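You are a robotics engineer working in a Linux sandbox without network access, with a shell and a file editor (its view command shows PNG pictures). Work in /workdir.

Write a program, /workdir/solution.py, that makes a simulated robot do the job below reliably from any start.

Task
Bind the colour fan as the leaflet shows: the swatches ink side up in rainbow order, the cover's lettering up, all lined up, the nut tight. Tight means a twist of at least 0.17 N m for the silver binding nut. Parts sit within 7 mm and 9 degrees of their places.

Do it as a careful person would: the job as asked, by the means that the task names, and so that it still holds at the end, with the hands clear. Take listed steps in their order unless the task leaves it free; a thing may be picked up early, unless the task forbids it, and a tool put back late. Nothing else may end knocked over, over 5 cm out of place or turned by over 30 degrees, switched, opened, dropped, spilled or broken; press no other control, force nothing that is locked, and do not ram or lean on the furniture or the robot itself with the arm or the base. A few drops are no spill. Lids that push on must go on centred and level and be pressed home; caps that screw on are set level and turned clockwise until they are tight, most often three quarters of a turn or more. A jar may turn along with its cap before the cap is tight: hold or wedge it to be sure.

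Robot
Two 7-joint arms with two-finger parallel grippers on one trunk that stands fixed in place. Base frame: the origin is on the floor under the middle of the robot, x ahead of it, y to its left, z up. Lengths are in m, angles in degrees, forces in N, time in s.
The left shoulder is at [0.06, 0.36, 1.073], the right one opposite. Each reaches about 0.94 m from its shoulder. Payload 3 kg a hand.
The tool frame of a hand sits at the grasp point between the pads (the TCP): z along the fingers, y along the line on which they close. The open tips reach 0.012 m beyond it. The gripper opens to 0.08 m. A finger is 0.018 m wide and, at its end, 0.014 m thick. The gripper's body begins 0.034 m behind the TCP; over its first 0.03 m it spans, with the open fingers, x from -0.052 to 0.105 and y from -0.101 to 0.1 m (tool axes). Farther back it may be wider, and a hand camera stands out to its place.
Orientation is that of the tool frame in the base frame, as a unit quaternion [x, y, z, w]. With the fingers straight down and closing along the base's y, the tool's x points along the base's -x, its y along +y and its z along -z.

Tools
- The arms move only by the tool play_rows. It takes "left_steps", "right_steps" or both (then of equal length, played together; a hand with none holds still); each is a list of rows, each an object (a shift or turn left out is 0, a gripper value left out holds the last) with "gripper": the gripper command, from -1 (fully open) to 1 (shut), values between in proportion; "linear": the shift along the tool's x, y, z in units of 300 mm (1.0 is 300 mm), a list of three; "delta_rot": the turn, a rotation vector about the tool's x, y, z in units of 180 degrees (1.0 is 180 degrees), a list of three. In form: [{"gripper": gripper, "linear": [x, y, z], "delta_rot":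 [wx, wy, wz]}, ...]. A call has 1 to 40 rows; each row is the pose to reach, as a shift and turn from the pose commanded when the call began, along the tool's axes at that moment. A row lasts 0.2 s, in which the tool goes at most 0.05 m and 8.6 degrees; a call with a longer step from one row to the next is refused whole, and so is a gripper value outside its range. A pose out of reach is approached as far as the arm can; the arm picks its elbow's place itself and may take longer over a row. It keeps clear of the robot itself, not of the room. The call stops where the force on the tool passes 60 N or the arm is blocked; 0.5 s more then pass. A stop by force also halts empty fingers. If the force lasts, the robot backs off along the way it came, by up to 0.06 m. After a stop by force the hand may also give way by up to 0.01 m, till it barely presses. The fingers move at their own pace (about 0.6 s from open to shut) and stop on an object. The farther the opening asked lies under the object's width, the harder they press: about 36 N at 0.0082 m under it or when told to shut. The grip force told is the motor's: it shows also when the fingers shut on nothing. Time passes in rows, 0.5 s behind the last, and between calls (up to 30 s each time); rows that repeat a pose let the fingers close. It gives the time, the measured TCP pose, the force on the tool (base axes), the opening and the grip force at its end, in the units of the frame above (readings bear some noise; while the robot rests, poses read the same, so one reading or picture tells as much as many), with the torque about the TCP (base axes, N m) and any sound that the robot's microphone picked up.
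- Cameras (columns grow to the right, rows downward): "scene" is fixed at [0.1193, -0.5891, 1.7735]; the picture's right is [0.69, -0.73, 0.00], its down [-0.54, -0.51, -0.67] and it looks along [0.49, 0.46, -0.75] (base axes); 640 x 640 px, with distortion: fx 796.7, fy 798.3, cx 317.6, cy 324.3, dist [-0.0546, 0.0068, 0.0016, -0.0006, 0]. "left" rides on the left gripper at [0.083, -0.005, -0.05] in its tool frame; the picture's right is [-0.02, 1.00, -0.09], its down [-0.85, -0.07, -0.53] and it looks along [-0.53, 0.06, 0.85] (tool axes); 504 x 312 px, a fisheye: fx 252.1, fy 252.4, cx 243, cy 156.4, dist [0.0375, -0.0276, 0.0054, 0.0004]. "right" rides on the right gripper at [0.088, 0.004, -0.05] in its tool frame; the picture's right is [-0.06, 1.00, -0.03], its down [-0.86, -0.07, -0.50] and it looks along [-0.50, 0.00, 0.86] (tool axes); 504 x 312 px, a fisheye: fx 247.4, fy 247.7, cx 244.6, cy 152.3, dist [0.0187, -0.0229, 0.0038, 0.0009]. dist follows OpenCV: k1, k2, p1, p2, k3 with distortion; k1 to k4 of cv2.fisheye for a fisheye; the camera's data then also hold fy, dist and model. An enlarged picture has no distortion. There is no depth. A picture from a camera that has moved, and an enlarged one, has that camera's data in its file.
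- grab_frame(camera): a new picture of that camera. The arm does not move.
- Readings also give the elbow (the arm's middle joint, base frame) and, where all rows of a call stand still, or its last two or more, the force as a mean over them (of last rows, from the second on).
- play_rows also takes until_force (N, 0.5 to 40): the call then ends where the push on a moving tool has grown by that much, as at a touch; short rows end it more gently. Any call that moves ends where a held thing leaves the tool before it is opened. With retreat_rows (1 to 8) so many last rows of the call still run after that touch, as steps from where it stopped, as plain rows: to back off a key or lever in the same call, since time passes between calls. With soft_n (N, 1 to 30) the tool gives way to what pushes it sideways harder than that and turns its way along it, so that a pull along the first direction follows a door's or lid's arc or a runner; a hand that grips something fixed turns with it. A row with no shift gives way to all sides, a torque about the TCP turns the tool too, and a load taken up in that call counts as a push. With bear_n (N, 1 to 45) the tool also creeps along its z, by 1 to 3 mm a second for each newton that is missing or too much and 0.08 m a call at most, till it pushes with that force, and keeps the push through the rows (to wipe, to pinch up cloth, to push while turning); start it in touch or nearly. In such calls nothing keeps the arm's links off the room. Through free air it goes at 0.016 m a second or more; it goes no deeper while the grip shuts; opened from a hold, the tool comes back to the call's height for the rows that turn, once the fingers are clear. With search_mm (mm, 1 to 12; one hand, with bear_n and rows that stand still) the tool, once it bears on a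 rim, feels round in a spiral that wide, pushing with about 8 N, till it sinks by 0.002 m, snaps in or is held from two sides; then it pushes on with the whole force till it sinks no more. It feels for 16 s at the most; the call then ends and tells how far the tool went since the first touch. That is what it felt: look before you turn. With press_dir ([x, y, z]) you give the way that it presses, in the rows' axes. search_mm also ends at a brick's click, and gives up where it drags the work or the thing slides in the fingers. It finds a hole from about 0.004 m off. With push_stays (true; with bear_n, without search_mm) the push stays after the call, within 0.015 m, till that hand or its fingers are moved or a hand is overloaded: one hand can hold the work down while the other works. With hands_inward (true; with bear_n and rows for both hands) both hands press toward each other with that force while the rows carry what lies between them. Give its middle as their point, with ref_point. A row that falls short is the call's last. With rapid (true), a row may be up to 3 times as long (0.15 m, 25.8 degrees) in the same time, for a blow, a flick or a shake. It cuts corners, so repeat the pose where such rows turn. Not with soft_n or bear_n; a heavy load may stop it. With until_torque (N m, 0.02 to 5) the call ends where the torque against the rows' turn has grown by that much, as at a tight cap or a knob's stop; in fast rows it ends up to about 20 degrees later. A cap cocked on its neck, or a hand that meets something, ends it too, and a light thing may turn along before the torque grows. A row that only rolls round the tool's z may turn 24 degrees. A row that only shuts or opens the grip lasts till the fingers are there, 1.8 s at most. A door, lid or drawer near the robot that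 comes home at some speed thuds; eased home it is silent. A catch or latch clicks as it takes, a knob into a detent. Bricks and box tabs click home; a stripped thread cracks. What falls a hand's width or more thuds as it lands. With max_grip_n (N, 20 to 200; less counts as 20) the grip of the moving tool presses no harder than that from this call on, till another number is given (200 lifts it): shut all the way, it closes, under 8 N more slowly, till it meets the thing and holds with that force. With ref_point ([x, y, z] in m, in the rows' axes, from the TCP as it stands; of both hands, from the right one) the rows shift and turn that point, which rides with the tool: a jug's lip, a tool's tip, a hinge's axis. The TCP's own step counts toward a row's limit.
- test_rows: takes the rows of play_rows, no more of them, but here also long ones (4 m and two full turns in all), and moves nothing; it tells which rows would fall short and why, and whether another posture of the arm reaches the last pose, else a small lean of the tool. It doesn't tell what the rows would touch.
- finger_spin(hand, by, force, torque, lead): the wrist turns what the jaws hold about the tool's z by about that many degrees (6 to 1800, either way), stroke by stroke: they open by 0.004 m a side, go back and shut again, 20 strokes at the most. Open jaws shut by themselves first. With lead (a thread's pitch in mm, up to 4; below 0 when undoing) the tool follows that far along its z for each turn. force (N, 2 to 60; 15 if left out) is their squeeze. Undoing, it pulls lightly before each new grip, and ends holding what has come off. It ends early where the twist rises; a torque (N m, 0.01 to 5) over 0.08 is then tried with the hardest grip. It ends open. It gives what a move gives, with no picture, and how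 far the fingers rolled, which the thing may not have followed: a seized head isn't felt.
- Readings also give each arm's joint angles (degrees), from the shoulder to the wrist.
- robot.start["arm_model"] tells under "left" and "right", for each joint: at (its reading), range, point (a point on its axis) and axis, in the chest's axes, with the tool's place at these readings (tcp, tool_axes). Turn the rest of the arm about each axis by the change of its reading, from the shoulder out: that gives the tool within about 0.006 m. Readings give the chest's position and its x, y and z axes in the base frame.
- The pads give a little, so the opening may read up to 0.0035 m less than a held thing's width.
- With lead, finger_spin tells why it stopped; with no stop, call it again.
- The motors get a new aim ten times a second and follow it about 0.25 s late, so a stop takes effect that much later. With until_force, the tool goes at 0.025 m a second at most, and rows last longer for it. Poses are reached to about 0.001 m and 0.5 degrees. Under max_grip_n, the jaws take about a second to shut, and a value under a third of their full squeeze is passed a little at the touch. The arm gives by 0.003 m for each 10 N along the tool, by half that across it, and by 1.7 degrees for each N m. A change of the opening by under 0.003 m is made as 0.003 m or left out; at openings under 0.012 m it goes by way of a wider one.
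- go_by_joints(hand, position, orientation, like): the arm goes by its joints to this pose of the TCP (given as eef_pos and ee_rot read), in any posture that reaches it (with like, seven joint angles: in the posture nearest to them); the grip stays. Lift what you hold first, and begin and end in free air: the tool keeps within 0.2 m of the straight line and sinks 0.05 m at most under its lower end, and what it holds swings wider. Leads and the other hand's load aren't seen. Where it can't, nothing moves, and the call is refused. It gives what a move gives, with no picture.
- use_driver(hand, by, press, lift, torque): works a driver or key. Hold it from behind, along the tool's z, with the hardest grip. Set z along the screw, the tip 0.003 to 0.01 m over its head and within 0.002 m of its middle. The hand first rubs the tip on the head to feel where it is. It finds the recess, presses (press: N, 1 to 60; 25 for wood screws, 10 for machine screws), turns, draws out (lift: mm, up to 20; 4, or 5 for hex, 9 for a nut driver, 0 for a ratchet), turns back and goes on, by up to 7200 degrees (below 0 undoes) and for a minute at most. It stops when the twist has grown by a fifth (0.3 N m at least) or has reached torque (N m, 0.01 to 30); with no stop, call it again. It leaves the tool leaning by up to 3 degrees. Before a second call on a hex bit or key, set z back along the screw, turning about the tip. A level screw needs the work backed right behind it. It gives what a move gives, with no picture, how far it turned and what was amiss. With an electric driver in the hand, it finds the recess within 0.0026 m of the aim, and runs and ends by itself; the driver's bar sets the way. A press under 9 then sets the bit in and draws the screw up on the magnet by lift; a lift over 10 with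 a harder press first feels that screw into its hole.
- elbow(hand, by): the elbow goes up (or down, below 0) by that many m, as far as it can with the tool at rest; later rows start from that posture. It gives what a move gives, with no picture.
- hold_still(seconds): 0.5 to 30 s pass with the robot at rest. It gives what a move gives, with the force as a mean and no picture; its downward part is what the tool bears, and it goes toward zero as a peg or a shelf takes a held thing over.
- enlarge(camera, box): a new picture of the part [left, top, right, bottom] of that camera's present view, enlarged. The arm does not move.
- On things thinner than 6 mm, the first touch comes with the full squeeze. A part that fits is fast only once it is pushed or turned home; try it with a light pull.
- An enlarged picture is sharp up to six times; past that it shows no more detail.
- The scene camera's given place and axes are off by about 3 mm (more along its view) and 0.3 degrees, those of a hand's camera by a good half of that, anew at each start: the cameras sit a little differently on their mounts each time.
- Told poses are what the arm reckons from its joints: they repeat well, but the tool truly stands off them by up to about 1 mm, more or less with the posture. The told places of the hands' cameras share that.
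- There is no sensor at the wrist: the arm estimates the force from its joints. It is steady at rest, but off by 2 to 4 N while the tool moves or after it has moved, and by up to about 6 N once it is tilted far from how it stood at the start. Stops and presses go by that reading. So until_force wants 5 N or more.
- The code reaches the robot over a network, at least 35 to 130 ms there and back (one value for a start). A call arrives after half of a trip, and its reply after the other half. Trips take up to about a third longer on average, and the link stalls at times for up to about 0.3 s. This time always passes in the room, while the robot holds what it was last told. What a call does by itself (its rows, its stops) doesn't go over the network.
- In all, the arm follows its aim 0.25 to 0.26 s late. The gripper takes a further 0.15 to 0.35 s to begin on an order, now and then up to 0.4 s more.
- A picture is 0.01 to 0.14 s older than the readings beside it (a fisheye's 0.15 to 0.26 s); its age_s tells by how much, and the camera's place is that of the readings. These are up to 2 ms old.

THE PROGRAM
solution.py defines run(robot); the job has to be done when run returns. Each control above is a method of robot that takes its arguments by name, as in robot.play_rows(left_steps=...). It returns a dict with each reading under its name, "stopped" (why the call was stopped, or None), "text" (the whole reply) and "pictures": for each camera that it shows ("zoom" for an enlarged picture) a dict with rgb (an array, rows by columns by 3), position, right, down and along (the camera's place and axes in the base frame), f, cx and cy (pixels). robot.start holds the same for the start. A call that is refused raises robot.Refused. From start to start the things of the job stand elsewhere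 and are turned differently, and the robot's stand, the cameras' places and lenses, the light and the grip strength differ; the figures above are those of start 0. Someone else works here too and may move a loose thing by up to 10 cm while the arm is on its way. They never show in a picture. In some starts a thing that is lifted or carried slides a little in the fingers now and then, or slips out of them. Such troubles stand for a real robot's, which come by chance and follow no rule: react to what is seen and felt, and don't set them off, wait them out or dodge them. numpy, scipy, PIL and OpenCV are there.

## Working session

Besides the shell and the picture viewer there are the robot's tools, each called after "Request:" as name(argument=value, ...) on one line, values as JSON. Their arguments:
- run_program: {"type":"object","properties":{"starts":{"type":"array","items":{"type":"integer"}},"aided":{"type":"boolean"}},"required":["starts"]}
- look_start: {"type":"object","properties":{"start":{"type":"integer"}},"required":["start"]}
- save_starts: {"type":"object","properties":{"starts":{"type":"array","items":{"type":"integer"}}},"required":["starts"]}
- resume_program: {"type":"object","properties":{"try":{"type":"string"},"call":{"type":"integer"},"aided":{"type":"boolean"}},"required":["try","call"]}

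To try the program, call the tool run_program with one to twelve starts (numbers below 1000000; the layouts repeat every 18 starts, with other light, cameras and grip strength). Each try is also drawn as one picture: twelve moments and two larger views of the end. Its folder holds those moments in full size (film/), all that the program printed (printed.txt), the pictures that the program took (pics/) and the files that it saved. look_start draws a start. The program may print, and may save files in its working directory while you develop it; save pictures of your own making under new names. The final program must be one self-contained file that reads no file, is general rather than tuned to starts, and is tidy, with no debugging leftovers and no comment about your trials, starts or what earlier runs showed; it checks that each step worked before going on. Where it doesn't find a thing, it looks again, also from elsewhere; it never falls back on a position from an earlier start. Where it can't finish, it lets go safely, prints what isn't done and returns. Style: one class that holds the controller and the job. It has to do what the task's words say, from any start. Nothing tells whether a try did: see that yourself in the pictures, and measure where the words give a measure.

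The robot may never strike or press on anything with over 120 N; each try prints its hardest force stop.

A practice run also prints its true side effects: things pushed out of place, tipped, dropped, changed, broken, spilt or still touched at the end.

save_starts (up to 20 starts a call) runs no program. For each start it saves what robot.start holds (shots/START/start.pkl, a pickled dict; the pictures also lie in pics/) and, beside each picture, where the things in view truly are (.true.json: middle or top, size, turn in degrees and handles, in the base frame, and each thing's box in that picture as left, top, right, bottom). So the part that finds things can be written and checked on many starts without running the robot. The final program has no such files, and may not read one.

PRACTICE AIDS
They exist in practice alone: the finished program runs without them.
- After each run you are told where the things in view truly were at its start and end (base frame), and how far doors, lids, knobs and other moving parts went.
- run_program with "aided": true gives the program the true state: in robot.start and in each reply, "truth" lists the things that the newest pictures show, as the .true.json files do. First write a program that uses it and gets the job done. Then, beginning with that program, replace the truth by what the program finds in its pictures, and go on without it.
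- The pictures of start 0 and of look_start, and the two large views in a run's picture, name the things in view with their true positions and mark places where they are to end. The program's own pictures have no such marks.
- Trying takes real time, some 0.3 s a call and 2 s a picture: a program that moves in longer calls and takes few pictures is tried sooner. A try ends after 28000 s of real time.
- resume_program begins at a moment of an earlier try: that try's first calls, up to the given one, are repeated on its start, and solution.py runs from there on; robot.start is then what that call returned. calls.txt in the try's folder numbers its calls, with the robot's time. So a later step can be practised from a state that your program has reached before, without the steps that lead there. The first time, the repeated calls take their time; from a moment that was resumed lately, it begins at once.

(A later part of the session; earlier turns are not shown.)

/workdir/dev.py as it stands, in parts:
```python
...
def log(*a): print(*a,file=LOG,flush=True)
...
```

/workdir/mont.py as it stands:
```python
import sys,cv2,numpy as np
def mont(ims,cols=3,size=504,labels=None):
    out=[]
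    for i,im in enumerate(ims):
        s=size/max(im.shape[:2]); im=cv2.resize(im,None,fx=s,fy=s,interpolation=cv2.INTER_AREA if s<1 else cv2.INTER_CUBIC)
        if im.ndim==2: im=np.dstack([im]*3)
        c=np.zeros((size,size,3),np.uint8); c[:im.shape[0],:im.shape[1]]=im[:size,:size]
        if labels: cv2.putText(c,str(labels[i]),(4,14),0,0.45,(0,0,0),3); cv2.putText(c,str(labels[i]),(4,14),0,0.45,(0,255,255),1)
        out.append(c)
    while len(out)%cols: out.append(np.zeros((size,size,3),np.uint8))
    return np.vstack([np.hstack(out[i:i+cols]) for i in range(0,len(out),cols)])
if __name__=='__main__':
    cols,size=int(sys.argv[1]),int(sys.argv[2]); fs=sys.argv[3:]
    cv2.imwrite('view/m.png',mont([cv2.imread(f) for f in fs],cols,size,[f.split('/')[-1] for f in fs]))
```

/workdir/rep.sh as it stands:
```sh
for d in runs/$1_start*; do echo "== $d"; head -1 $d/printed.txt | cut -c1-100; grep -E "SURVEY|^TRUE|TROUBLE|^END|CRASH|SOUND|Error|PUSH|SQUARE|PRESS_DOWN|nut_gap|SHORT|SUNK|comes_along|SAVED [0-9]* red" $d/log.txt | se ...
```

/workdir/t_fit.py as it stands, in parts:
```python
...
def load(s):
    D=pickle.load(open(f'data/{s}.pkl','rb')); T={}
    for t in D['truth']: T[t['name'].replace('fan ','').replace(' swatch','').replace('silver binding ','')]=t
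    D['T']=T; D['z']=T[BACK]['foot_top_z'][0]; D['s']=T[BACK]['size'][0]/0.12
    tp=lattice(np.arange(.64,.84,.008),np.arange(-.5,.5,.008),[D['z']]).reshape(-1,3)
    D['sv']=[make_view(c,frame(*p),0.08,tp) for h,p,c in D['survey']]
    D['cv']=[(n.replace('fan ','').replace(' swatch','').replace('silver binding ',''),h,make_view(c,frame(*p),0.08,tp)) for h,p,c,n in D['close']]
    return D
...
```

Request:
run_program(starts=[56,57,66,67,69,70,71,43,45,50], aided=true)

```text
start 56: the program ran to its end; ended at 787 s after 511 calls; force stops 0; side effects: none; picture: runs/038_start56/film.png
truly, at the start (base frame, m): fan back cover middle [0.808, -0.012, 0.767], turned -63.0 degrees; purple swatch middle [0.777, -0.39, 0.76], turned 23.0 degrees; blue swatch middle [0.762, -0.323, 0.76], turned -173.0 degrees; teal swatch middle [0.817, 0.273, 0.76], turned 11.0 degrees; green swatch middle [0.728, -0.182, 0.76], turned -175.0 degrees; yellow swatch middle [0.827, 0.135, 0.76], turned -179.0 degrees; orange swatch middle [0.74, -0.257, 0.76], turned 14.0 degrees; red swatch middle [0.818, 0.348, 0.76], turned 175.0 degrees; fan front cover middle [0.824, 0.204, 0.761], turned -167.0 degrees; silver binding nut middle [0.705, -0.019, 0.753], turned -38.0 degrees; drying rack middle [0.826, 0.241, 0.752], turned -85.0 degrees; drying rack middle [0.754, -0.289, 0.752], turned -76.0 degrees
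truly, at the end (base frame, m): fan back cover middle [0.659, 0.03, 0.767], turned 62.0 degrees; purple swatch middle [0.66, 0.03, 0.755], turned 62.0 degrees; blue swatch middle [0.66, 0.03, 0.758], turned 62.0 degrees; teal swatch middle [0.66, 0.03, 0.761], turned 62.0 degrees; green swatch middle [0.66, 0.03, 0.764], turned 62.0 degrees; yellow swatch middle [0.66, 0.03, 0.766], turned 62.0 degrees; orange swatch middle [0.66, 0.03, 0.769], turned 62.0 degrees; red swatch middle [0.66, 0.03, 0.772], turned 62.0 degrees; fan front cover middle [0.66, 0.03, 0.776], turned 61.0 degrees; silver binding nut middle [0.639, -0.008, 0.786], turned -26.0 degrees

start 57: the program ran to its end; ended at 676 s after 459 calls; force stops 0; side effects: none; picture: runs/038_start57/film.png
truly, at the start (base frame, m): fan back cover middle [0.865, 0.008, 0.761], turned 69.0 degrees; purple swatch middle [0.73, 0.226, 0.756], turned -176.0 degrees; blue swatch middle [0.737, 0.155, 0.756], turned 18.0 degrees; teal swatch middle [0.742, 0.073, 0.756], turned -139.0 degrees; green swatch middle [0.724, 0.298, 0.756], turned -1.0 degrees; yellow swatch middle [0.664, -0.179, 0.756], turned -171.0 degrees; orange swatch middle [0.694, -0.398, 0.756], turned -173.0 degrees; red swatch middle [0.687, -0.323, 0.756], turned -2.0 degrees; fan front cover middle [0.681, -0.25, 0.757], turned -178.0 degrees; silver binding nut middle [0.739, -0.049, 0.748], turned -25.0 degrees; drying rack middle [0.686, -0.288, 0.748], turned -82.0 degrees; drying rack middle [0.74, 0.189, 0.748], turned -86.0 degrees
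truly, at the end (base frame, m): fan back cover middle [0.665, -0.003, 0.761], turned -67.0 degrees; purple swatch middle [0.665, -0.003, 0.75], turned -66.0 degrees; blue swatch middle [0.664, -0.003, 0.752], turned -67.0 degrees; teal swatch middle [0.665, -0.003, 0.755], turned -67.0 degrees; green swatch middle [0.665, -0.003, 0.758], turned -67.0 degrees; yellow swatch middle [0.664, -0.003, 0.761], turned -66.0 degrees; orange swatch middle [0.665, -0.003, 0.764], turned -67.0 degrees; red swatch middle [0.665, -0.002, 0.766], turned -67.0 degrees; fan front cover middle [0.664, -0.002, 0.77], turned -67.0 degrees; silver binding nut middle [0.648, 0.035, 0.78], turned -108.0 degrees; drying rack middle [0.686, -0.288, 0.748], turned -82.0 degrees

start 66: the program ran to its end; ended at 661 s after 463 calls; force stops 0; side effects: none; picture: runs/038_start66/film.png
truly, at the start (base frame, m): fan back cover middle [0.633, -0.168, 0.759], turned 50.0 degrees; purple swatch middle [0.78, -0.211, 0.754], turned 15.0 degrees; blue swatch middle [0.655, 0.196, 0.754], turned -1.0 degrees; teal swatch middle [0.662, 0.269, 0.754], turned -176.0 degrees; green swatch middle [0.666, 0.343, 0.754], turned 1.0 degrees; yellow swatch middle [0.777, -0.275, 0.754], turned 7.0 degrees; orange swatch middle [0.769, -0.132, 0.754], turned 7.0 degrees; red swatch middle [0.774, -0.062, 0.754], turned 0.0 degrees; fan front cover middle [0.649, 0.125, 0.754], turned 10.0 degrees; silver binding nut middle [0.711, 0.061, 0.746], turned -147.0 degrees; drying rack middle [0.659, 0.233, 0.745], turned -97.0 degrees; drying rack middle [0.778, -0.171, 0.745], turned -88.0 degrees
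truly, at the end (base frame, m): fan back cover middle [0.612, -0.094, 0.758], turned -78.0 degrees; purple swatch middle [0.611, -0.094, 0.747], turned -77.0 degrees; blue swatch middle [0.611, -0.094, 0.75], turned -77.0 degrees; teal swatch middle [0.611, -0.094, 0.753], turned -77.0 degrees; green swatch middle [0.611, -0.094, 0.756], turned -77.0 degrees; yellow swatch middle [0.612, -0.095, 0.758], turned -77.0 degrees; orange swatch middle [0.612, -0.095, 0.761], turned -77.0 degrees; red swatch middle [0.612, -0.095, 0.764], turned -77.0 degrees; fan front cover middle [0.612, -0.093, 0.767], turned -77.0 degrees; silver binding nut middle [0.603, -0.053, 0.778], turned 173.0 degrees

start 67: the program ran to its end; ended at 1151 s after 971 calls; force stops 0; side effects: sf back is still touched; sf purple is still touched; sf blue is still touched; sf teal is still touched; sf green is still touched; sf yellow is still touched; picture: runs/038_start67/film.png
truly, at the start (base frame, m): fan back cover middle [0.755, 0.019, 0.757], turned 41.0 degrees; purple swatch middle [0.778, 0.286, 0.751], turned -15.0 degrees; blue swatch middle [0.803, 0.439, 0.751], turned 173.0 degrees; teal swatch middle [0.773, -0.186, 0.751], turned 145.0 degrees; green swatch middle [0.806, -0.118, 0.751], turned 135.0 degrees; yellow swatch middle [0.736, -0.246, 0.751], turned 142.0 degrees; orange swatch middle [0.701, -0.322, 0.751], turned 171.0 degrees; red swatch middle [0.768, 0.208, 0.751], turned -172.0 degrees; fan front cover middle [0.789, 0.358, 0.752], turned 146.0 degrees; silver binding nut middle [0.672, 0.211, 0.744], turned -13.0 degrees; drying rack middle [0.791, 0.322, 0.743], turned -99.0 degrees; drying rack middle [0.757, -0.22, 0.743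], turned -118.0 degrees
truly, at the end (base frame, m): fan back cover middle [0.705, 0.022, 0.757], turned 64.0 degrees; purple swatch middle [0.705, 0.022, 0.746], turned 64.0 degrees; blue swatch middle [0.705, 0.022, 0.748], turned 64.0 degrees; teal swatch middle [0.705, 0.022, 0.751], turned 64.0 degrees; green swatch middle [0.705, 0.022, 0.754], turned 64.0 degrees; yellow swatch middle [0.705, 0.022, 0.757], turned 64.0 degrees; orange swatch middle [0.705, 0.022, 0.759], turned 64.0 degrees; red swatch middle [0.706, 0.022, 0.762], turned 64.0 degrees; fan front cover middle [0.706, 0.022, 0.765], turned 65.0 degrees; silver binding nut middle [0.688, -0.015, 0.776], turned -84.0 degrees; drying rack middle [0.757, -0.22, 0.743], turned -118.0 degrees; drying rack middle [0.79, 0.323, 0.743], turned -99.0 degrees; colour fan leaflet middle [1.034, 0.033, 0.872], turned -78.0 degrees

start 69: the program ran to its end; ended at 1151 s after 1010 calls; force stops 0; side effects: sf back is still touched; sf purple is still touched; sf blue is still touched; sf teal is still touched; sf green is still touched; sf yellow is still touched; picture: runs/038_start69/film.png
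truly, at the start (base frame, m): fan back cover middle [0.682, 0.282, 0.765], turned -84.0 degrees; purple swatch middle [0.791, -0.034, 0.756], turned -3.0 degrees; blue swatch middle [0.82, 0.395, 0.756], turned 7.0 degrees; teal swatch middle [0.84, 0.197, 0.75], turned 17.0 degrees; green swatch middle [0.788, -0.104, 0.756], turned -3.0 degrees; yellow swatch middle [0.824, 0.314, 0.756], turned 6.0 degrees; orange swatch middle [0.784, -0.173, 0.756], turned -3.0 degrees; red swatch middle [0.837, 0.257, 0.753], turned 6.0 degrees; fan front cover middle [0.795, 0.035, 0.756], turned -3.0 degrees; silver binding nut middle [0.874, 0.102, 0.751], turned -68.0 degrees; drying rack middle [0.769, -0.076, 0.748], turned -84.0 degrees; drying rack middle [0.845, 0.336, 0.748], turned -55.0 degrees
truly, at the end (base frame, m): fan back cover middle [0.673, 0.181, 0.765], turned -86.0 degrees; purple swatch middle [0.673, 0.181, 0.752], turned -87.0 degrees; blue swatch middle [0.673, 0.181, 0.755], turned -87.0 degrees; teal swatch middle [0.673, 0.181, 0.758], turned -87.0 degrees; green swatch middle [0.673, 0.18, 0.761], turned -87.0 degrees; yellow swatch middle [0.673, 0.18, 0.765], turned -87.0 degrees; orange swatch middle [0.672, 0.181, 0.768], turned -87.0 degrees; red swatch middle [0.672, 0.181, 0.771], turned -87.0 degrees; fan front cover middle [0.671, 0.181, 0.775], turned -88.0 degrees; silver binding nut middle [0.67, 0.228, 0.786], turned -155.0 degrees; drying rack middle [0.848, 0.335, 0.748], turned -54.0 degrees; drying rack middle [0.769, -0.076, 0.748], turned -84.0 degrees; colour fan leaflet middle [1.095, 0.188, 0.866], turned -80.0 degrees

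start 70: the program ran to its end; ended at 713 s after 488 calls; force stops 0; side effects: none; picture: runs/038_start70/film.png
truly, at the start (base frame, m): fan back cover middle [0.77, -0.087, 0.767], turned 62.0 degrees; purple swatch middle [0.766, 0.201, 0.759], turned 13.0 degrees; blue swatch middle [0.76, 0.271, 0.754], turned 11.0 degrees; teal swatch middle [0.805, 0.063, 0.757], turned 11.0 degrees; green swatch middle [0.78, 0.114, 0.759], turned 12.0 degrees; yellow swatch middle [0.713, -0.315, 0.759], turned 32.0 degrees; orange swatch middle [0.782, -0.437, 0.759], turned 25.0 degrees; red swatch middle [0.767, -0.361, 0.759], turned 14.0 degrees; fan front cover middle [0.691, -0.243, 0.746], turned 27.0 degrees; silver binding nut middle [0.615, -0.063, 0.754], turned -150.0 degrees; drying rack middle [0.788, 0.145, 0.751], turned -42.0 degrees; drying rack middle [0.773, -0.386, 0.751], turned -61.0 degrees
truly, at the end (base frame, m): fan back cover middle [0.685, -0.007, 0.767], turned -72.0 degrees; purple swatch middle [0.684, -0.007, 0.755], turned -71.0 degrees; blue swatch middle [0.684, -0.007, 0.758], turned -71.0 degrees; teal swatch middle [0.684, -0.007, 0.761], turned -71.0 degrees; green swatch middle [0.684, -0.007, 0.764], turned -71.0 degrees; yellow swatch middle [0.684, -0.007, 0.767], turned -71.0 degrees; orange swatch middle [0.684, -0.006, 0.77], turned -72.0 degrees; red swatch middle [0.684, -0.007, 0.773], turned -72.0 degrees; fan front cover middle [0.684, -0.007, 0.777], turned -72.0 degrees; silver binding nut middle [0.67, 0.036, 0.788], turned 6.0 degrees; drying rack middle [0.773, -0.386, 0.751], turned -61.0 degrees

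start 71: the program ran to its end; ended at 755 s after 491 calls; force stops 0; side effects: none; picture: runs/038_start71/film.png
truly, at the start (base frame, m): fan back cover middle [0.732, -0.067, 0.767], turned -99.0 degrees; purple swatch middle [0.836, -0.27, 0.762], turned 10.0 degrees; blue swatch middle [0.829, -0.411, 0.762], turned -171.0 degrees; teal swatch middle [0.829, 0.143, 0.762], turned -166.0 degrees; green swatch middle [0.822, 0.217, 0.762], turned -178.0 degrees; yellow swatch middle [0.834, -0.344, 0.762], turned -170.0 degrees; orange swatch middle [0.821, 0.287, 0.762], turned 20.0 degrees; red swatch middle [0.848, -0.19, 0.762], turned 2.0 degrees; fan front cover middle [0.839, 0.063, 0.763], turned -173.0 degrees; silver binding nut middle [0.674, -0.292, 0.754], turned -125.0 degrees; drying rack middle [0.834, 0.179, 0.754], turned -85.0 degrees; drying rack middle [0.841, -0.303, 0.754], turned -92.0 degrees
truly, at the end (base frame, m): fan back cover middle [0.688, -0.012, 0.767], turned -70.0 degrees; purple swatch middle [0.688, -0.012, 0.756], turned -70.0 degrees; blue swatch middle [0.688, -0.012, 0.758], turned -70.0 degrees; teal swatch middle [0.688, -0.012, 0.761], turned -70.0 degrees; green swatch middle [0.688, -0.012, 0.764], turned -70.0 degrees; yellow swatch middle [0.688, -0.012, 0.767], turned -70.0 degrees; orange swatch middle [0.688, -0.012, 0.769], turned -70.0 degrees; red swatch middle [0.688, -0.012, 0.772], turned -70.0 degrees; fan front cover middle [0.688, -0.012, 0.775], turned -71.0 degrees; silver binding nut middle [0.674, 0.027, 0.785], turned 9.0 degrees

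start 43: the program ran to its end; ended at 789 s after 508 calls; force stops 0; side effects: none; picture: runs/038_start43/film.png
truly, at the start (base frame, m): fan back cover middle [0.766, 0.079, 0.756], turned 83.0 degrees; purple swatch middle [0.698, -0.171, 0.747], turned 15.0 degrees; blue swatch middle [0.685, 0.293, 0.741], turned -13.0 degrees; teal swatch middle [0.643, 0.098, 0.747], turned -12.0 degrees; green swatch middle [0.715, -0.236, 0.747], turned 15.0 degrees; yellow swatch middle [0.67, 0.228, 0.745], turned -13.0 degrees; orange swatch middle [0.716, -0.289, 0.747], turned 8.0 degrees; red swatch middle [0.657, 0.163, 0.747], turned -12.0 degrees; fan front cover middle [0.671, -0.113, 0.748], turned 13.0 degrees; silver binding nut middle [0.844, -0.067, 0.741], turned -168.0 degrees; drying rack middle [0.687, -0.204, 0.739], turned -63.0 degrees; drying rack middle [0.635, 0.184, 0.739], turned -70.0 degrees
truly, at the end (base frame, m): fan back cover middle [0.593, 0.001, 0.756], turned -71.0 degrees; purple swatch middle [0.593, 0.002, 0.743], turned -71.0 degrees; blue swatch middle [0.593, 0.002, 0.746], turned -71.0 degrees; teal swatch middle [0.593, 0.002, 0.749], turned -71.0 degrees; green swatch middle [0.593, 0.001, 0.752], turned -71.0 degrees; yellow swatch middle [0.593, 0.002, 0.755], turned -71.0 degrees; orange swatch middle [0.593, 0.002, 0.759], turned -71.0 degrees; red swatch middle [0.592, 0.002, 0.762], turned -71.0 degrees; fan front cover middle [0.592, 0.001, 0.765], turned -72.0 degrees; silver binding nut middle [0.578, 0.046, 0.777], turned 145.0 degrees

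start 45: the program ran to its end; ended at 794 s after 539 calls; force stops 0; side effects: none; picture: runs/038_start45/film.png
truly, at the start (base frame, m): fan back cover middle [0.684, 0.27, 0.772], turned -75.0 degrees; purple swatch middle [0.828, 0.167, 0.764], turned 2.0 degrees; blue swatch middle [0.825, 0.312, 0.764], turned 1.0 degrees; teal swatch middle [0.829, 0.105, 0.764], turned 1.0 degrees; green swatch middle [0.778, -0.246, 0.764], turned -1.0 degrees; yellow swatch middle [0.813, 0.224, 0.764], turned -5.0 degrees; orange swatch middle [0.788, -0.385, 0.759], turned 0.0 degrees; red swatch middle [0.803, -0.296, 0.764], turned -3.0 degrees; fan front cover middle [0.785, -0.177, 0.763], turned 1.0 degrees; silver binding nut middle [0.724, 0.059, 0.758], turned -61.0 degrees; drying rack middle [0.835, 0.178, 0.755], turned -100.0 degrees; drying rack middle [0.839, -0.31, 0.755], turned -71.0 degrees
truly, at the end (base frame, m): fan back cover middle [0.634, 0.102, 0.772], turned 70.0 degrees; purple swatch middle [0.633, 0.103, 0.76], turned 70.0 degrees; blue swatch middle [0.634, 0.103, 0.763], turned 70.0 degrees; teal swatch middle [0.634, 0.103, 0.766], turned 70.0 degrees; green swatch middle [0.634, 0.103, 0.769], turned 70.0 degrees; yellow swatch middle [0.633, 0.102, 0.772], turned 70.0 degrees; orange swatch middle [0.633, 0.102, 0.775], turned 70.0 degrees; red swatch middle [0.633, 0.102, 0.778], turned 70.0 degrees; fan front cover middle [0.634, 0.102, 0.782], turned 70.0 degrees; silver binding nut middle [0.618, 0.059, 0.793], turned -136.0 degrees

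start 50: the program ran to its end; ended at 1003 s after 676 calls; force stops 0; side effects: sf yellow is still touched; picture: runs/038_start50/film.png
truly, at the start (base frame, m): fan back cover middle [0.729, 0.197, 0.754], turned -160.0 degrees; purple swatch middle [0.81, -0.093, 0.746], turned 5.0 degrees; blue swatch middle [0.73, 0.537, 0.732], turned 13.0 degrees; teal swatch middle [0.771, 0.318, 0.746], turned 18.0 degrees; green swatch middle [0.816, -0.164, 0.742], turned 4.0 degrees; yellow swatch middle [0.746, 0.467, 0.741], turned 13.0 degrees; orange swatch middle [0.821, -0.236, 0.732], turned 5.0 degrees; red swatch middle [0.761, 0.397, 0.746], turned 13.0 degrees; fan front cover middle [0.804, -0.022, 0.747], turned 5.0 degrees; silver binding nut middle [0.617, 0.393, 0.74], turned 94.0 degrees; drying rack middle [0.811, 0.443, 0.738], turned -106.0 degrees; drying rack middle [0.83, -0.089, 0.738], turned -41.0 degrees
truly, at the end (base frame, m): fan back cover middle [0.656, 0.027, 0.754], turned 85.0 degrees; purple swatch middle [0.655, 0.027, 0.741], turned 85.0 degrees; blue swatch middle [0.656, 0.027, 0.744], turned 85.0 degrees; teal swatch middle [0.657, 0.027, 0.747], turned 85.0 degrees; green swatch middle [0.656, 0.027, 0.75], turned 85.0 degrees; yellow swatch middle [0.657, 0.026, 0.753], turned 83.0 degrees; orange swatch middle [0.668, 0.024, 0.756], turned 69.0 degrees; red swatch middle [0.668, 0.024, 0.759], turned 69.0 degrees; fan front cover middle [0.668, 0.024, 0.763], turned 69.0 degrees; silver binding nut middle [0.652, -0.018, 0.783], turned -58.0 degrees; drying rack middle [0.832, -0.095, 0.738], turned -40.0 degrees; colour fan leaflet middle [1.015, 0.159, 0.857], turned -93.0 degrees; drying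 rack middle [0.811, 0.443, 0.738], turned -106.0 degrees
```

```bash
cd /workdir; bash rep.sh 038 16
```

```text
== runs/038_start43
SURVEY 0.7323 1.0643  []|TRUE 0.732 1.0666|PUSH <green[715.0 -236.3 749.8] h-165.4 t0.0 sup=0.999 mis=0.0090>|SAVED 309 red 1.066|SUNK [3.5]|nut_gap -> -0.0001 v97 |END 789.1 1667 25 front cover| putdowns 3 sights 9
== runs/038_start45
SURVEY 0.7493 1.0333  []|TRUE 0.749 1.05|TROUBLE take the orange is not where it was # 270 v 63|SAVED 353 red 1.046|SUNK [3.0]|nut_gap -> 0.0005 v111 |END 794.2 1689 27 front cover| putdowns 4 sights 9
== runs/038_start50
SURVEY 0.7308 1.0271  []|TRUE 0.73 1.0333|TROUBLE take the back cover is not where it was # 31 v 8|TROUBLE thread the blue slipped out of the fingers # 108 v 26|TROUBLE take the green slipped out of the fingers # 198 v 50|TROUBLE thread the green slipped out of the fingers # 214 v 54|TROUBLE thread the stack is not where it was # 258 v 64|SAVED 409 red 1.034|TROUBLE seat the nut slipped out of the fingers # 477 v 115|fan_comes_along -> False v124 |fan_comes_along -> False v130 |fan_comes_along -> False v136 |TROUBLE seat the stack is not where it was # 557 v 139|TROUBLE take the fingers did not get beside the nut # 596 v 145|SUNK [2.1]|TROUBLE tighten the plates could not be lined up # 638 v 154| putdowns 7 sights 12
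== runs/038_start56
SURVEY 0.7444 0.9782  []|TRUE 0.744 0.9833|SAVED 287 red 0.983|fan_comes_along -> True v91 |SUNK [0.4]|TROUBLE place_stack the front cover slipped out of the fingers # 376 v 93|nut_gap -> 0.0003 v97 |END 787.0 2181 23 front cover| putdowns 1 sights 9
== runs/038_start57
SURVEY 0.7403 0.9362  []|TRUE 0.74 0.9333|SAVED 280 red 0.933|SUNK [3.5]|nut_gap -> 0.0012 v93 |END 675.8 1412 23 front cover| putdowns 1 sights 9
== runs/038_start66
SURVEY 0.7376 0.9567  []|TRUE 0.737 0.9583|SAVED 286 red 0.957|SUNK [6.2]|nut_gap -> -0.0004 v97 |END 661.1 1599 22 front cover| putdowns 1 sights 9
== runs/038_start67
SURVEY 0.7349 0.9303  []|TRUE 0.736 0.9333|SAVED 271 red 0.937|fan_comes_along -> False v87 |fan_comes_along -> True v91 |SUNK [0.9]|TROUBLE screw the right hand was held up # 678 v 94|TROUBLE screw the right hand was held up # 896 v 97|CRASH Traceback (most recent call last):|if s.reading['clock']-s.t0>1150 or s.troubles>7: raise SystemError('cut off')|SystemError: cut off|END 1151.0 5071 26 front cover| putdowns 1 sights 10
== runs/038_start69
SURVEY 0.7414 1.0642  []|TRUE 0.741 1.0666|TROUBLE take the back cover is not where it was # 30 v 8|TROUBLE thread the purple slipped out of the fingers # 91 v 20|TROUBLE thread the teal slipped out of the fingers # 140 v 32|SAVED 332 red 1.067|TROUBLE take the nut slipped out of the fingers # 417 v 99|SUNK [4.6]|CRASH Traceback (most recent call last):|if s.reading['clock']-s.t0>1150 or s.troubles>7: raise SystemError('cut off')|SystemError: cut off|END 1151.2 4018 46 front cover| putdowns 7 sights 9
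== runs/038_start70
SURVEY 0.7446 1.0213  []|TRUE 0.744 1.0333|TROUBLE take the back cover is not where it was # 29 v 8|SAVED 300 red 1.039|SUNK [3.2]|nut_gap -> 0.0001 v97 |END 712.9 1786 24 front cover| putdowns 2 sights 9
== runs/038_start71
SURVEY 0.7458 0.9106  []|TRUE 0.746 0.925|SAVED 289 red 0.908|fan_comes_along -> False v94 |SUNK [1.9]|nut_gap -> 0.0020 v101 |END 755.0 1730 24 front cover| putdowns 3 sights 10
```

```bash
cd /workdir && cat > rel.sh <<'E'
grep REL runs/$1/log.txt | awk '{gsub(/[\[\],]/,""); printf "%d/%s/%s ", $3,substr($6,3),$NF}' | cut -c1-${2:-900}; echo
E
for r in 67 69; do bash rel.sh 038_start$r 1000; grep -A7 -m1 SCREW runs/038_start$r/log.txt | cut -c1-110|tail -7; done; grep -E "#678 |#896 " runs/038_start67/log.txt | cut -c1-200; for r in 56 57 66 70 71 43 45; do bash rel.sh 038_start$r; done
```

```text
167/775/-0.14 281/767/-0.04 281/767/-0.14 281/767/0.02 280/767/0.36 273/767/0.32 267/767/0.28 261/767/0.36 255/767/0.44 255/767/0.35 255/767/0.17 255/767/0.12 255/767/0.45 255/767/-0.05 255/767/0.39 251/767/0.55 247/767/0.31 247/767/0.31 247/767/0.24 247/767/0.16 246/767/0.45 246/767/0.43 246/767/0.27 246/767/0.12 244/767/-0.35 244/767/0.16 243/767/0.23 244/767/0.12 244/767/0.4 243/767/0.23 243/767/0.28 243/767/0.1 243/767/0.28 243/767/0.35 243/767/0.33 243/767/0.12 243/767/-0.01 242/767/0.2 243/767/0.07 242/767/0.22 242/767/0.27 242/767/0.22 242/767/0.11 242/767/0.19 242/767/0.37 242/767/0.27 242/767/0.2 246/767/-0.25 246/767/0.09 246/767/0.07 246/767/0.21 246/767/0.57 246/767/0.33 246/767/0.34 245/767/0.14 245/767/0.36 245/767/0.31 245/767/0.16 244/767/0.16 245/767/0.03 244/767/0.24 244/767/0.03 245/767/0.5 244/767/0.2 244/767/0.17 244/767/0.0 244/767/0.35 243/767/0.3 243/767/0.26 243/767/0.12 238/767/-0.36 238/767/0.04 238/767/0.26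 238/767/0.33 238/767/0.16 238/767/0.47 238/767/0.34

   #380 play_rows right [670.3 -31.3 781.8] y57.4 t0.2 F[1.2, 0.2, 1.6] Mz0.11 w0.0409 g0.1 J21 @565.0 
   #381 play_rows right [670.6 -30.8 782.1] y103.0 t0.3 F[1.8, 1.3, 0.4] Mz-0.02 w0.022 g61.1 J28 @567.9 
   #382 play_rows right [670.2 -30.8 782.1] y32.8 t0.2 F[1.6, 1.8, 1.2] Mz0.04 w0.022 g60.7 J17 @569.3 
   #383 play_rows right [670.4 -30.9 782.1] y102.6 t0.0 F[2.6, -0.6, 0.1] Mz-0.09 w0.0224 g62.5 J28 @572.3 
   #384 play_rows right [670.0 -30.8 782.1] y32.6 t0.1 F[0.9, 1.9, 0.0] Mz0.09 w0.0224 g61.8 J17 @574.2 
   #385 play_rows right [670.6 -31.0 781.9] y102.5 t0.0 F[2.1, 0.4, 0.4] Mz0.15 w0.022 g59.6 J29 @577.2 
   #386 play_rows right [670.2 -30.7 781.9] y32.6 t0.2 F[1.2, 1.5, 0.0] Mz0.06 w0.022 g59.7 J16 @578.7 
82/784/0.18 294/777/-0.03 294/777/0.17 292/777/0.31 292/777/0.3 291/777/0.24 291/777/0.22 292/777/0.58 291/777/0.46 291/777/0.25 291/777/-0.02 292/777/0.38 292/777/0.34 291/777/0.31 291/777/0.46 292/777/0.25 291/777/0.09 291/777/0.18 292/777/0.43 292/777/0.3 291/777/0.22 291/777/0.18 292/777/0.48 292/777/0.35 299/777/-0.17 299/777/-0.03 293/777/0.23 291/777/0.37 291/777/0.25 291/777/0.17 291/777/0.5 291/777/0.39 291/777/0.14 292/777/0.0 291/777/0.31 291/777/0.22 292/777/0.14 291/777/0.45 291/777/0.18 292/777/0.05 292/777/0.17 291/777/0.51 291/777/0.38 292/777/0.3 291/777/0.17 291/777/0.58 291/777/0.45 304/777/0.03 304/777/0.03 303/777/0.26 303/777/0.11 301/777/0.28 295/777/0.24 291/777/0.48 291/777/0.35 291/777/0.24 292/777/-0.05 291/777/0.34 291/777/0.34 291/777/-0.02 291/777/0.36 291/777/0.08 291/777/0.07 291/777/0.18 291/777/0.43 291/777/0.3 291/777/0.13 292/777/0.01 291/777/0.42 291/777/0.43 302/777/0.05 303/777/0.05 298/777/0.12 297/777/0.21 297/777/0.06 295/777/0.16 292/777/0.48 

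   #522 play_rows left [667.3 228.2 793.0] y-94.0 t0.2 F[-1.2, 1.2, -1.7] Mz0.15 w0.0446 g0.1 J17 @735.9 
   #523 play_rows left [667.5 227.9 793.3] y-48.9 t0.3 F[-0.5, 0.0, -0.7] Mz0.13 w0.0254 g61.0 J8 @738.5 
   #524 play_rows left [667.9 228.4 793.0] y-119.1 t0.4 F[1.8, 0.2, -0.9] Mz0.13 w0.0254 g61.3 J22 @739.9 
   #525 play_rows left [667.3 228.2 793.1] y-49.0 t0.3 F[-1.4, -0.1, -0.8] Mz0.13 w0.0257 g61.3 J9 @742.8 
   #526 play_rows left [667.5 228.5 792.9] y-119.3 t0.3 F[1.1, -0.6, -1.7] Mz0.21 w0.0257 g60.9 J22 @744.4 
   #527 play_rows left [667.4 227.5 793.7] y-48.9 t0.2 F[-0.8, -0.5, -0.4] Mz-0.1 w0.0254 g60.8 J9 @747.0 
   #528 play_rows left [667.5 228.0 793.4] y-118.7 t0.1 F[1.9, -0.8, -0.3] Mz0.08 w0.0254 g60.6 J22 @748.4 
   #678 play_rows right [670.5 -38.1 780.7] y67.3 t0.8 F[1.1, -0.9, 0.1] Mz-0.01 w0.0109 g0.2 J20 @886.8 stopped in row 2 (right hand): the held thing left the tool; the commanded pose is now the meas
   #896 play_rows right [675.2 -29.8 780.6] y49.3 t0.5 F[0.0, -0.2, 0.2] Mz0.06 w0.0119 g0.3 J14 @1072.8 stopped in row 2 (right hand): the held thing left the tool; the commanded pose is now the meas
134/787/-0.05 309/777/-0.33 308/777/0.01 308/778/0.03 309/778/0.14 304/777/0.26 298/777/0.24 291/777/0.42 285/777/0.25 278/777/0.26 272/777/0.46 272/777/-0.2 

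159/778/-0.08 353/772/-0.01 352/772/-0.19 345/772/0.08 339/772/0.01 333/772/0.16 326/772/0.19 319/772/0.36 319/772/-0.08 

43/775/0.06 254/769/-0.28 255/769/0.17 255/769/0.33 252/769/0.48 251/769/0.31 251/769/-0.01 

25/787/0.16 107/779/-0.19 108/779/-0.2 105/779/0.31 99/779/0.49 93/779/0.35 86/779/0.24 80/779/0.37 77/779/0.48 78/779/-0.09 

49/783/0.08 79/777/0.04 79/777/0.03 79/777/0.66 79/777/0.22 

12/776/0.1 230/767/-0.24 230/767/-0.1 228/767/0.36 222/767/0.52 216/767/0.52 216/767/0.11 

104/791/0.06 171/784/-0.3 170/784/0.1 165/784/0.33 158/784/0.44 155/784/0.49 154/784/0.36 154/783/0.16 
```

```bash
cd /workdir && python3 - <<'E'
import json,glob
for n in (17,3,13,8,11,16):
    T={}
    for f in glob.glob(f'shots/{n}/**/*.true.json',recursive=True):
        j=json.load(open(f)); j=j if isinstance(j,list) else j.get('things',j)
        for t in j: T[t['name']]=t
    print(n,[T[k]['size'] for k in('fan back cover','red swatch','fan front cover','silver binding nut')])
E
for r in 038_start{71,57,67,70,45}; do echo $r $(grep ^TRUE runs/$r/log.txt) $(grep -oE "w0.0(3[4-9]|4[0-3])[0-9]* g[5-7][0-9]" runs/$r/log.txt | sort | uniq -c | sort -rn | head -2) $(grep -oE "w0.02[0-9]* g[5-7][0-9]" runs/$r/log.txt | sort | uniq -c | sort -rn | head -2); done
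cat > seat.sh <<'E'
sed -n '/FETCH nut/,/SUNK/p' runs/$1/log.txt | grep -E "check_load|sight_post|find ->|comes|STOP|stopped|TEXT|SUNK|TROUBLE" | sed 's/play_rows //; s/ Mz.*@[0-9.]*//; s/stopped in row \([0-9]*\) ([a-z ]*): the/STOP/; s/^ *//; s/force on.*//' | cut -c1-${2:-105} | head -${3:-40}
E
bash seat.sh 038_start71
```

```text
17 [[0.111, 0.037, 0.041], [0.111, 0.037, 0.003], [0.111, 0.037, 0.004], [0.023, 0.023, 0.017]]
3 [[0.112, 0.037, 0.042], [0.112, 0.037, 0.003], [0.112, 0.037, 0.004], [0.023, 0.023, 0.017]]
13 [[0.112, 0.037, 0.042], [0.112, 0.037, 0.003], [0.112, 0.037, 0.004], [0.023, 0.023, 0.017]]
8 [[0.114, 0.038, 0.043], [0.114, 0.038, 0.003], [0.114, 0.038, 0.004], [0.024, 0.024, 0.017]]
11 [[0.13, 0.043, 0.049], [0.13, 0.043, 0.003], [0.13, 0.043, 0.004], [0.027, 0.027, 0.019]]
16 [[0.124, 0.041, 0.046], [0.124, 0.041, 0.003], [0.124, 0.041, 0.004], [0.026, 0.026, 0.019]]
038_start71 TRUE 0.746 0.925
038_start57 TRUE 0.74 0.9333333333333333 65 w0.0359 g59 43 w0.0359 g58 28 w0.0222 g59 25 w0.0222 g58
038_start67 TRUE 0.736 0.9333333333333333 30 w0.0357 g61 28 w0.036 g62 30 w0.0217 g61 19 w0.022 g62
038_start70 TRUE 0.744 1.0333333333333334 42 w0.0403 g52 29 w0.0403 g51 18 w0.0247 g52 12 w0.0245 g51
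038_start45 TRUE 0.749 1.05 54 w0.0406 g52 41 w0.0406 g51 14 w0.0252 g52 13 w0.0252 g51
find -> <nut[673.2 -292.6 745.8] h0.0 t0.0 sup=0.383> v85 true [0.674, -0.292, 0.754] 55.0 0
check_load -> v87 v87 <nut[2.1 -0.1 12.2] h-0.0 t0.1 sup=0.563>
check_load -> v88 v88 <nut[2.1 0.1 12.2] h-0.0 t0.1 sup=0.498>
check_load -> v89 v89 <nut[2.1 0.1 12.2] h-0.0 t0.1 sup=0.517>
sight_post -> [680.3 29.2 787.2] v89 <front cover[693.2 -8.6 776.9] h108.8 t0.0 sup=0.722>[680.3 29.2 776
check_load -> v90 v90 <nut[2.2 -0.1 12.2] h-0.0 t0.1 sup=0.426>
check_load -> v91 v91 <nut[2.2 0.1 12.2] h-0.0 t0.1 sup=0.412>
check_load -> v92 v92 <nut[2.0 -0.0 12.2] h-0.0 t0.1 sup=0.429>
check_load -> v93 v93 <nut[2.1 0.0 12.2] h-0.0 t0.1 sup=0.429>
#377 right [681.3 27.3 801.0] y-71.0 t0.3 F[-2.9, 1.7, 0.7] STOP 
#378 right [681.1 27.3 800.8] y-71.0 t0.3 F[-2.1, 1.6, 1.1] STOP 
check_load -> v94 v94 <nut[2.3 -0.0 12.2] h-0.0 t0.1 sup=0.406>
fan_comes_along -> False v94 
check_load -> v95 v95 <nut[2.2 0.1 12.2] h-0.0 t0.1 sup=0.51>
check_load -> v96 v96 <nut[2.1 0.1 12.2] h-0.0 t0.1 sup=0.518>
sight_post -> [680.7 28.8 787.2] v96 <front cover[693.5 -9.1 776.9] h108.7 t0.0 sup=0.636>[680.7 28.8 776
check_load -> v97 v97 <nut[2.2 0.1 12.2] h-0.0 t0.1 sup=0.422>
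#392 right [682.0 26.4 801.4] y-71.4 t0.3 F[-3.1, -0.7, 2.2] STOP 
#393 right [682.1 26.6 801.4] y-71.4 t0.3 F[-2.9, 0.0, 2.4] STOP 
#395 right [674.5 24.8 796.4] y-71.2 t0.6 F[5.4, -2.3, 7.5]  TEXT right joints allow a turn about the too
SUNK [1.9]
```

```bash
cd /workdir && grep -oE "w0.0(2|3)[0-9]* g[3-7][0-9]" runs/038_start71/log.txt | sort | uniq -c | sort -rn | head -4 | tr '\n' ' '; echo; bash seat.sh 038_start67 | tail -22;  bash seat.sh 038_start56 | tail -8; bash seat.sh 038_start66 | tail -8; python3 mont.py 3 400 runs/038_start71/v0{89,93}.jpg runs/038_start67/v086.jpg
```

```text
     50 w0.0356 g30      26 w0.0223 g30       9 w0.022 g30       4 w0.0364 g30 
find -> <nut[671.0 211.6 734.9] h0.0 t0.0 sup=0.423> v81 true [0.672, 0.211, 0.744] 167.0 0
check_load -> v83 v83 <nut[-1.3 -0.1 14.3] h0.0 t0.1 sup=0.471>
check_load -> v84 v84 <nut[-1.6 0.0 14.3] h-0.0 t0.1 sup=0.291>
check_load -> v85 v85 <nut[-0.9 0.1 14.3] h0.0 t0.1 sup=0.318>
sight_post -> [670.4 -31.4 778.0] v85 <front cover[684.8 6.2 767.0] h-110.9 t0.0 sup=0.842>[670.1 -32.2 7
check_load -> v86 v86 <nut[-0.8 0.2 14.3] h0.0 t0.1 sup=0.387>
#331 left [670.9 -32.9 791.0] y68.7 t0.3 F[0.4, 0.5, 1.6] STOP 
#332 left [670.6 -32.5 791.0] y68.7 t0.3 F[0.8, 0.1, 1.9] STOP 
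check_load -> v87 v87 <nut[1.5 -0.4 12.7] h-0.0 t0.1 sup=0.39>
fan_comes_along -> False v87 
check_load -> v88 v88 <nut[1.5 -0.1 12.7] h-0.0 t0.1 sup=0.308>
check_load -> v89 v89 <nut[1.7 -0.4 12.7] h-0.0 t0.1 sup=0.336>
sight_post -> [670.4 -31.1 777.3] v89 <front cover[685.0 6.8 766.7] h-110.8 t0.0 sup=0.903>[670.4 -31.6 7
check_load -> v90 v90 <nut[1.6 -0.1 12.7] h-0.0 t0.1 sup=0.418>
#346 left [670.8 -29.8 788.1] y68.7 t0.2 F[0.0, 0.1, 1.9] STOP 
#347 left [670.8 -29.9 788.1] y68.7 t0.4 F[0.1, 0.0, 2.1] STOP 
#349 left [671.1 -29.9 787.9] y68.5 t0.4 F[-3.1, -1.0, 8.9]  TEXT left joints allow a turn about the tool
check_load -> v91 v91 <nut[1.6 -0.1 12.7] h0.0 t0.1 sup=0.455>
fan_comes_along -> True v91 
#352 left [671.4 -28.3 788.0] y69.1 t0.2 F[1.0, 0.4, 1.7] STOP 
#353 left [671.5 -28.4 788.0] y69.1 t0.2 F[1.2, 0.4, 1.8] STOP 
SUNK [0.9]
check_load -> v90 v90 <nut[1.1 -0.7 13.3] h0.0 t0.2 sup=0.407>
#348 right [643.4 -4.8 801.0] y62.9 t0.2 F[0.9, 0.8, 1.0] STOP 
#349 right [643.5 -4.7 801.0] y62.9 t0.2 F[0.8, 0.9, 1.1] STOP 
check_load -> v91 v91 <nut[1.2 -0.5 13.3] h0.0 t0.2 sup=0.414>
fan_comes_along -> True v91 
#353 right [644.0 -5.3 800.9] y62.8 t0.3 F[-0.8, 1.3, 0.7] STOP 
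#354 right [643.8 -5.2 800.9] y62.8 t0.3 F[-1.0, 0.9, 0.7] STOP 
SUNK [0.4]
check_load -> v90 v90 <nut[-2.7 0.1 15.9] h-0.0 t0.2 sup=0.51>
check_load -> v91 v91 <nut[-2.8 0.1 15.9] h-0.0 t0.2 sup=0.497>
sight_post -> [602.9 -56.8 779.8] v91 <front cover[611.9 -97.9 768.3] h103.2 t0.0 sup=0.86>[602.3 -56.8 7
check_load -> v92 v92 <nut[-2.5 0.1 15.9] h-0.0 t0.2 sup=0.404>
check_load -> v93 v93 <nut[-2.4 0.1 15.9] h-0.0 t0.2 sup=0.41>
#353 left [602.7 -55.2 793.6] y-76.8 t0.2 F[0.5, -0.3, 3.9] STOP 
#354 left [602.4 -54.9 793.3] y-76.8 t0.2 F[-0.2, 0.1, 3.2] STOP 
SUNK [6.2]
```

View /workdir/view/m.png

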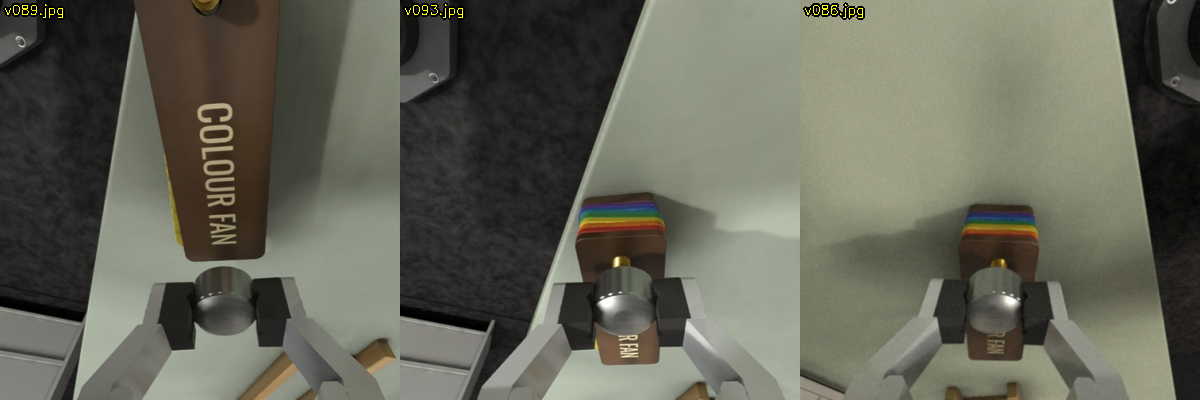

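```bash
cd /workdir && sed -n '/#477 /,$p' runs/038_start50/log.txt | grep -E "check_load|sight_post|find ->|comes|TEXT|SUNK|TROUBLE|choose_grip|nut_is" | sed 's/play_rows //; s/ Mz.*//; s/^ *//; s/check_load -> v[0-9]* /CL /; s/front cover/fc/' | cut -c1-118 | head -70; python3 mont.py 4 300 runs/038_start50/v{064,116,124,130,136,139,144,154}.jpg
```

```text
TROUBLE seat the nut slipped out of the fingers # 477 v 115
find -> <fc[649.0 26.9 764.9] h-110.7 t0.0 sup=0.977 mis=0.00375> v116 true [0.65, 0.027, 0.763] -110.0 0
nut_is_on -> False v116 
find -> <nut[672.6 164.8 730.8] h0.0 t0.0 sup=0.571> v117 true [0.674, 0.165, 0.74] 63.0 0
choose_grip -> <[0.0 0.0 14.5] h0.0 t0.0 cos=0.772 ope=0.0419 left> v117 
CL v119 <nut[-1.2 0.2 14.5] h0.0 t0.2 sup=0.477>
CL v120 <nut[-0.9 -0.0 14.5] h0.0 t0.2 sup=0.331>
CL v121 <nut[-1.0 0.0 14.5] h0.0 t0.2 sup=0.342>
sight_post -> [640.4 1.9 776.2] v121 <fc[656.5 44.5 764.5] h-110.6 t0.0 sup=0.632>[640.4 1.9 764.5]
CL v122 <nut[-0.9 0.1 14.5] h0.0 t0.2 sup=0.392>
CL v123 <nut[-0.9 0.1 14.5] h0.0 t0.2 sup=0.397>
CL v124 <nut[-1.0 0.0 14.5] h0.0 t0.2 sup=0.427>
fan_comes_along -> False v124 
CL v125 <nut[-0.8 -0.0 14.5] h0.0 t0.2 sup=0.336>
CL v126 <nut[-0.9 -0.0 14.5] h0.0 t0.2 sup=0.339>
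sight_post -> [640.0 0.8 776.5] v126 <fc[656.2 43.3 764.8] h-110.8 t0.0 sup=0.578>[640.0 0.8 764.8]
CL v127 <nut[-0.9 0.1 14.5] h0.0 t0.2 sup=0.4>
CL v128 <nut[-0.9 0.1 14.5] h0.0 t0.2 sup=0.4>
CL v129 <nut[-0.8 0.2 14.5] h0.0 t0.2 sup=0.392>
#526 left [642.4 0.7 779.3] y71.4 t0.6 F[-3.2, -0.4, 9.0]
CL v130 <nut[-0.9 0.1 14.5] h0.0 t0.2 sup=0.432>
fan_comes_along -> False v130 
CL v131 <nut[-0.9 -0.1 14.5] h0.0 t0.2 sup=0.324>
CL v132 <nut[-0.9 -0.0 14.5] h0.0 t0.2 sup=0.352>
sight_post -> [641.2 0.6 775.8] v132 <fc[662.9 40.6 764.1] h-118.5 t0.0 sup=0.629>[641.2 0.6 764.1]
CL v133 <nut[0.9 -0.1 13.1] h0.0 t0.2 sup=0.431>
CL v134 <nut[1.1 -0.1 13.1] h0.0 t0.2 sup=0.425>
CL v135 <nut[1.1 -0.1 13.1] h0.0 t0.2 sup=0.433>
#547 left [643.2 1.9 779.5] y61.1 t0.1 F[-2.5, -0.7, 7.9]
CL v136 <nut[1.2 -0.1 13.1] h0.0 t0.2 sup=0.426>
fan_comes_along -> False v136 
CL v137 <nut[1.3 -0.3 13.1] h0.0 t0.2 sup=0.294>
CL v138 <nut[1.1 -0.2 13.1] h0.0 t0.2 sup=0.29>
CL v139 <nut[0.8 -0.3 13.1] h0.0 t0.2 sup=0.314>
TROUBLE seat the stack is not where it was # 557 v 139
find -> <fc[658.8 19.1 764.9] h-125.7 t0.0 sup=0.983 mis=0.00108> v140 true [0.659, 0.019, 0.763] -126.0 0
nut_is_on -> False v140 
find -> <fc[658.2 19.4 764.9] h-125.9 t0.0 sup=0.991 mis=0.00555> v141 true [0.659, 0.019, 0.763] -126.0 0
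choose_grip -> <[45.5 0.0 15.0] h0.0 t0.0 cos=0.779 ope=0.0243 right> v141 
find -> <fc[667.3 26.4 764.9] h-110.2 t0.0 sup=0.969 mis=0.00463> v143 true [0.668, 0.026, 0.763] -110.0 0
find -> <nut[639.8 117.6 730.8] h0.0 t0.0 sup=0.595> v144 true [0.641, 0.118, 0.74] -52.0 0
choose_grip -> <[0.0 0.0 14.5] h0.0 t0.0 cos=0.759 ope=0.0419 left> v144 
TROUBLE take the fingers did not get beside the nut # 596 v 145
find -> <fc[666.9 25.5 764.9] h-110.5 t0.0 sup=0.961 mis=0.00493> v146 true [0.668, 0.026, 0.763] -110.0 0
nut_is_on -> False v146 
find -> <nut[639.8 118.0 730.8] h0.0 t0.0 sup=0.602> v147 true [0.641, 0.118, 0.74] -52.0 0
choose_grip -> <[0.0 0.0 14.5] h75.0 t0.0 cos=0.759 ope=0.0419 left> v147 
CL v149 <nut[0.5 -0.1 14.8] h-0.0 t0.1 sup=0.426>
CL v150 <nut[0.8 0.3 14.8] h-0.0 t0.1 sup=0.328>
CL v151 <nut[0.7 0.1 14.8] h-0.0 t0.1 sup=0.395>
sight_post -> [651.2 -18.4 776.2] v151 <fc[667.3 24.5 764.6] h-110.4 t0.0 sup=0.898>[651.5 -18.2 764.6]
CL v152 <nut[0.5 0.3 14.8] h-0.0 t0.1 sup=0.437>
SUNK [2.1]
find -> <fc[667.6 24.3 764.9] h-110.6 t0.0 sup=0.877 mis=0.00588> v153 true [0.668, 0.024, 0.763] -111.0 0
nut_is_on -> True v153 
find -> <fc[667.6 24.3 764.9] h-110.6 t0.0 sup=0.869 mis=0.00569> v154 true [0.668, 0.024, 0.763] -111.0 0
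choose_grip -> <[18.7 49.7 16.5] h69.4 t20.0 cos=5.24 ope=0.076 left> v154 
#634 go_by_joints left [687.0 74.0 857.6] y-110.7 t19.9 F[0.4, 0.0, 0.2]
TROUBLE tighten the plates could not be lined up # 638 v 154
#641 go_by_joints left [417.8 549.6 948.5] y0.0 t0.7 F[-0.5, -0.1, -1.1]
find -> <fc[667.0 24.5 764.9] h-110.6 t0.0 sup=0.884 mis=0.00494> v155 true [0.668, 0.024, 0.763] -110.0 0
nut_is_on -> True v155 
find -> <fc[667.2 24.4 764.9] h-110.5 t0.0 sup=0.885 mis=0.00479> v156 true [0.668, 0.024, 0.763] -110.0 0
choose_grip -> <[18.6 49.7 16.5] h69.5 t20.0 cos=5.23 ope=0.076 left> v156 
#648 go_by_joints left [685.9 74.7 857.0] y-110.3 t20.0 F[-0.5, 0.6, -0.4]
TROUBLE tighten the plates could not be lined up # 652 v 156
find -> <fc[667.3 24.0 764.9] h-110.8 t0.0 sup=0.871 mis=0.0043> v157 true [0.668, 0.024, 0.763] -111.0 0
nut_is_on -> True v157 
find -> <fc[667.1 24.1 764.9] h-110.7 t0.0 sup=0.877 mis=0.00603> v158 true [0.668, 0.024, 0.763] -111.0 0
choose_grip -> <[18.7 49.6 16.5] h69.3 t20.0 cos=5.23 ope=0.076 left> v158 
```

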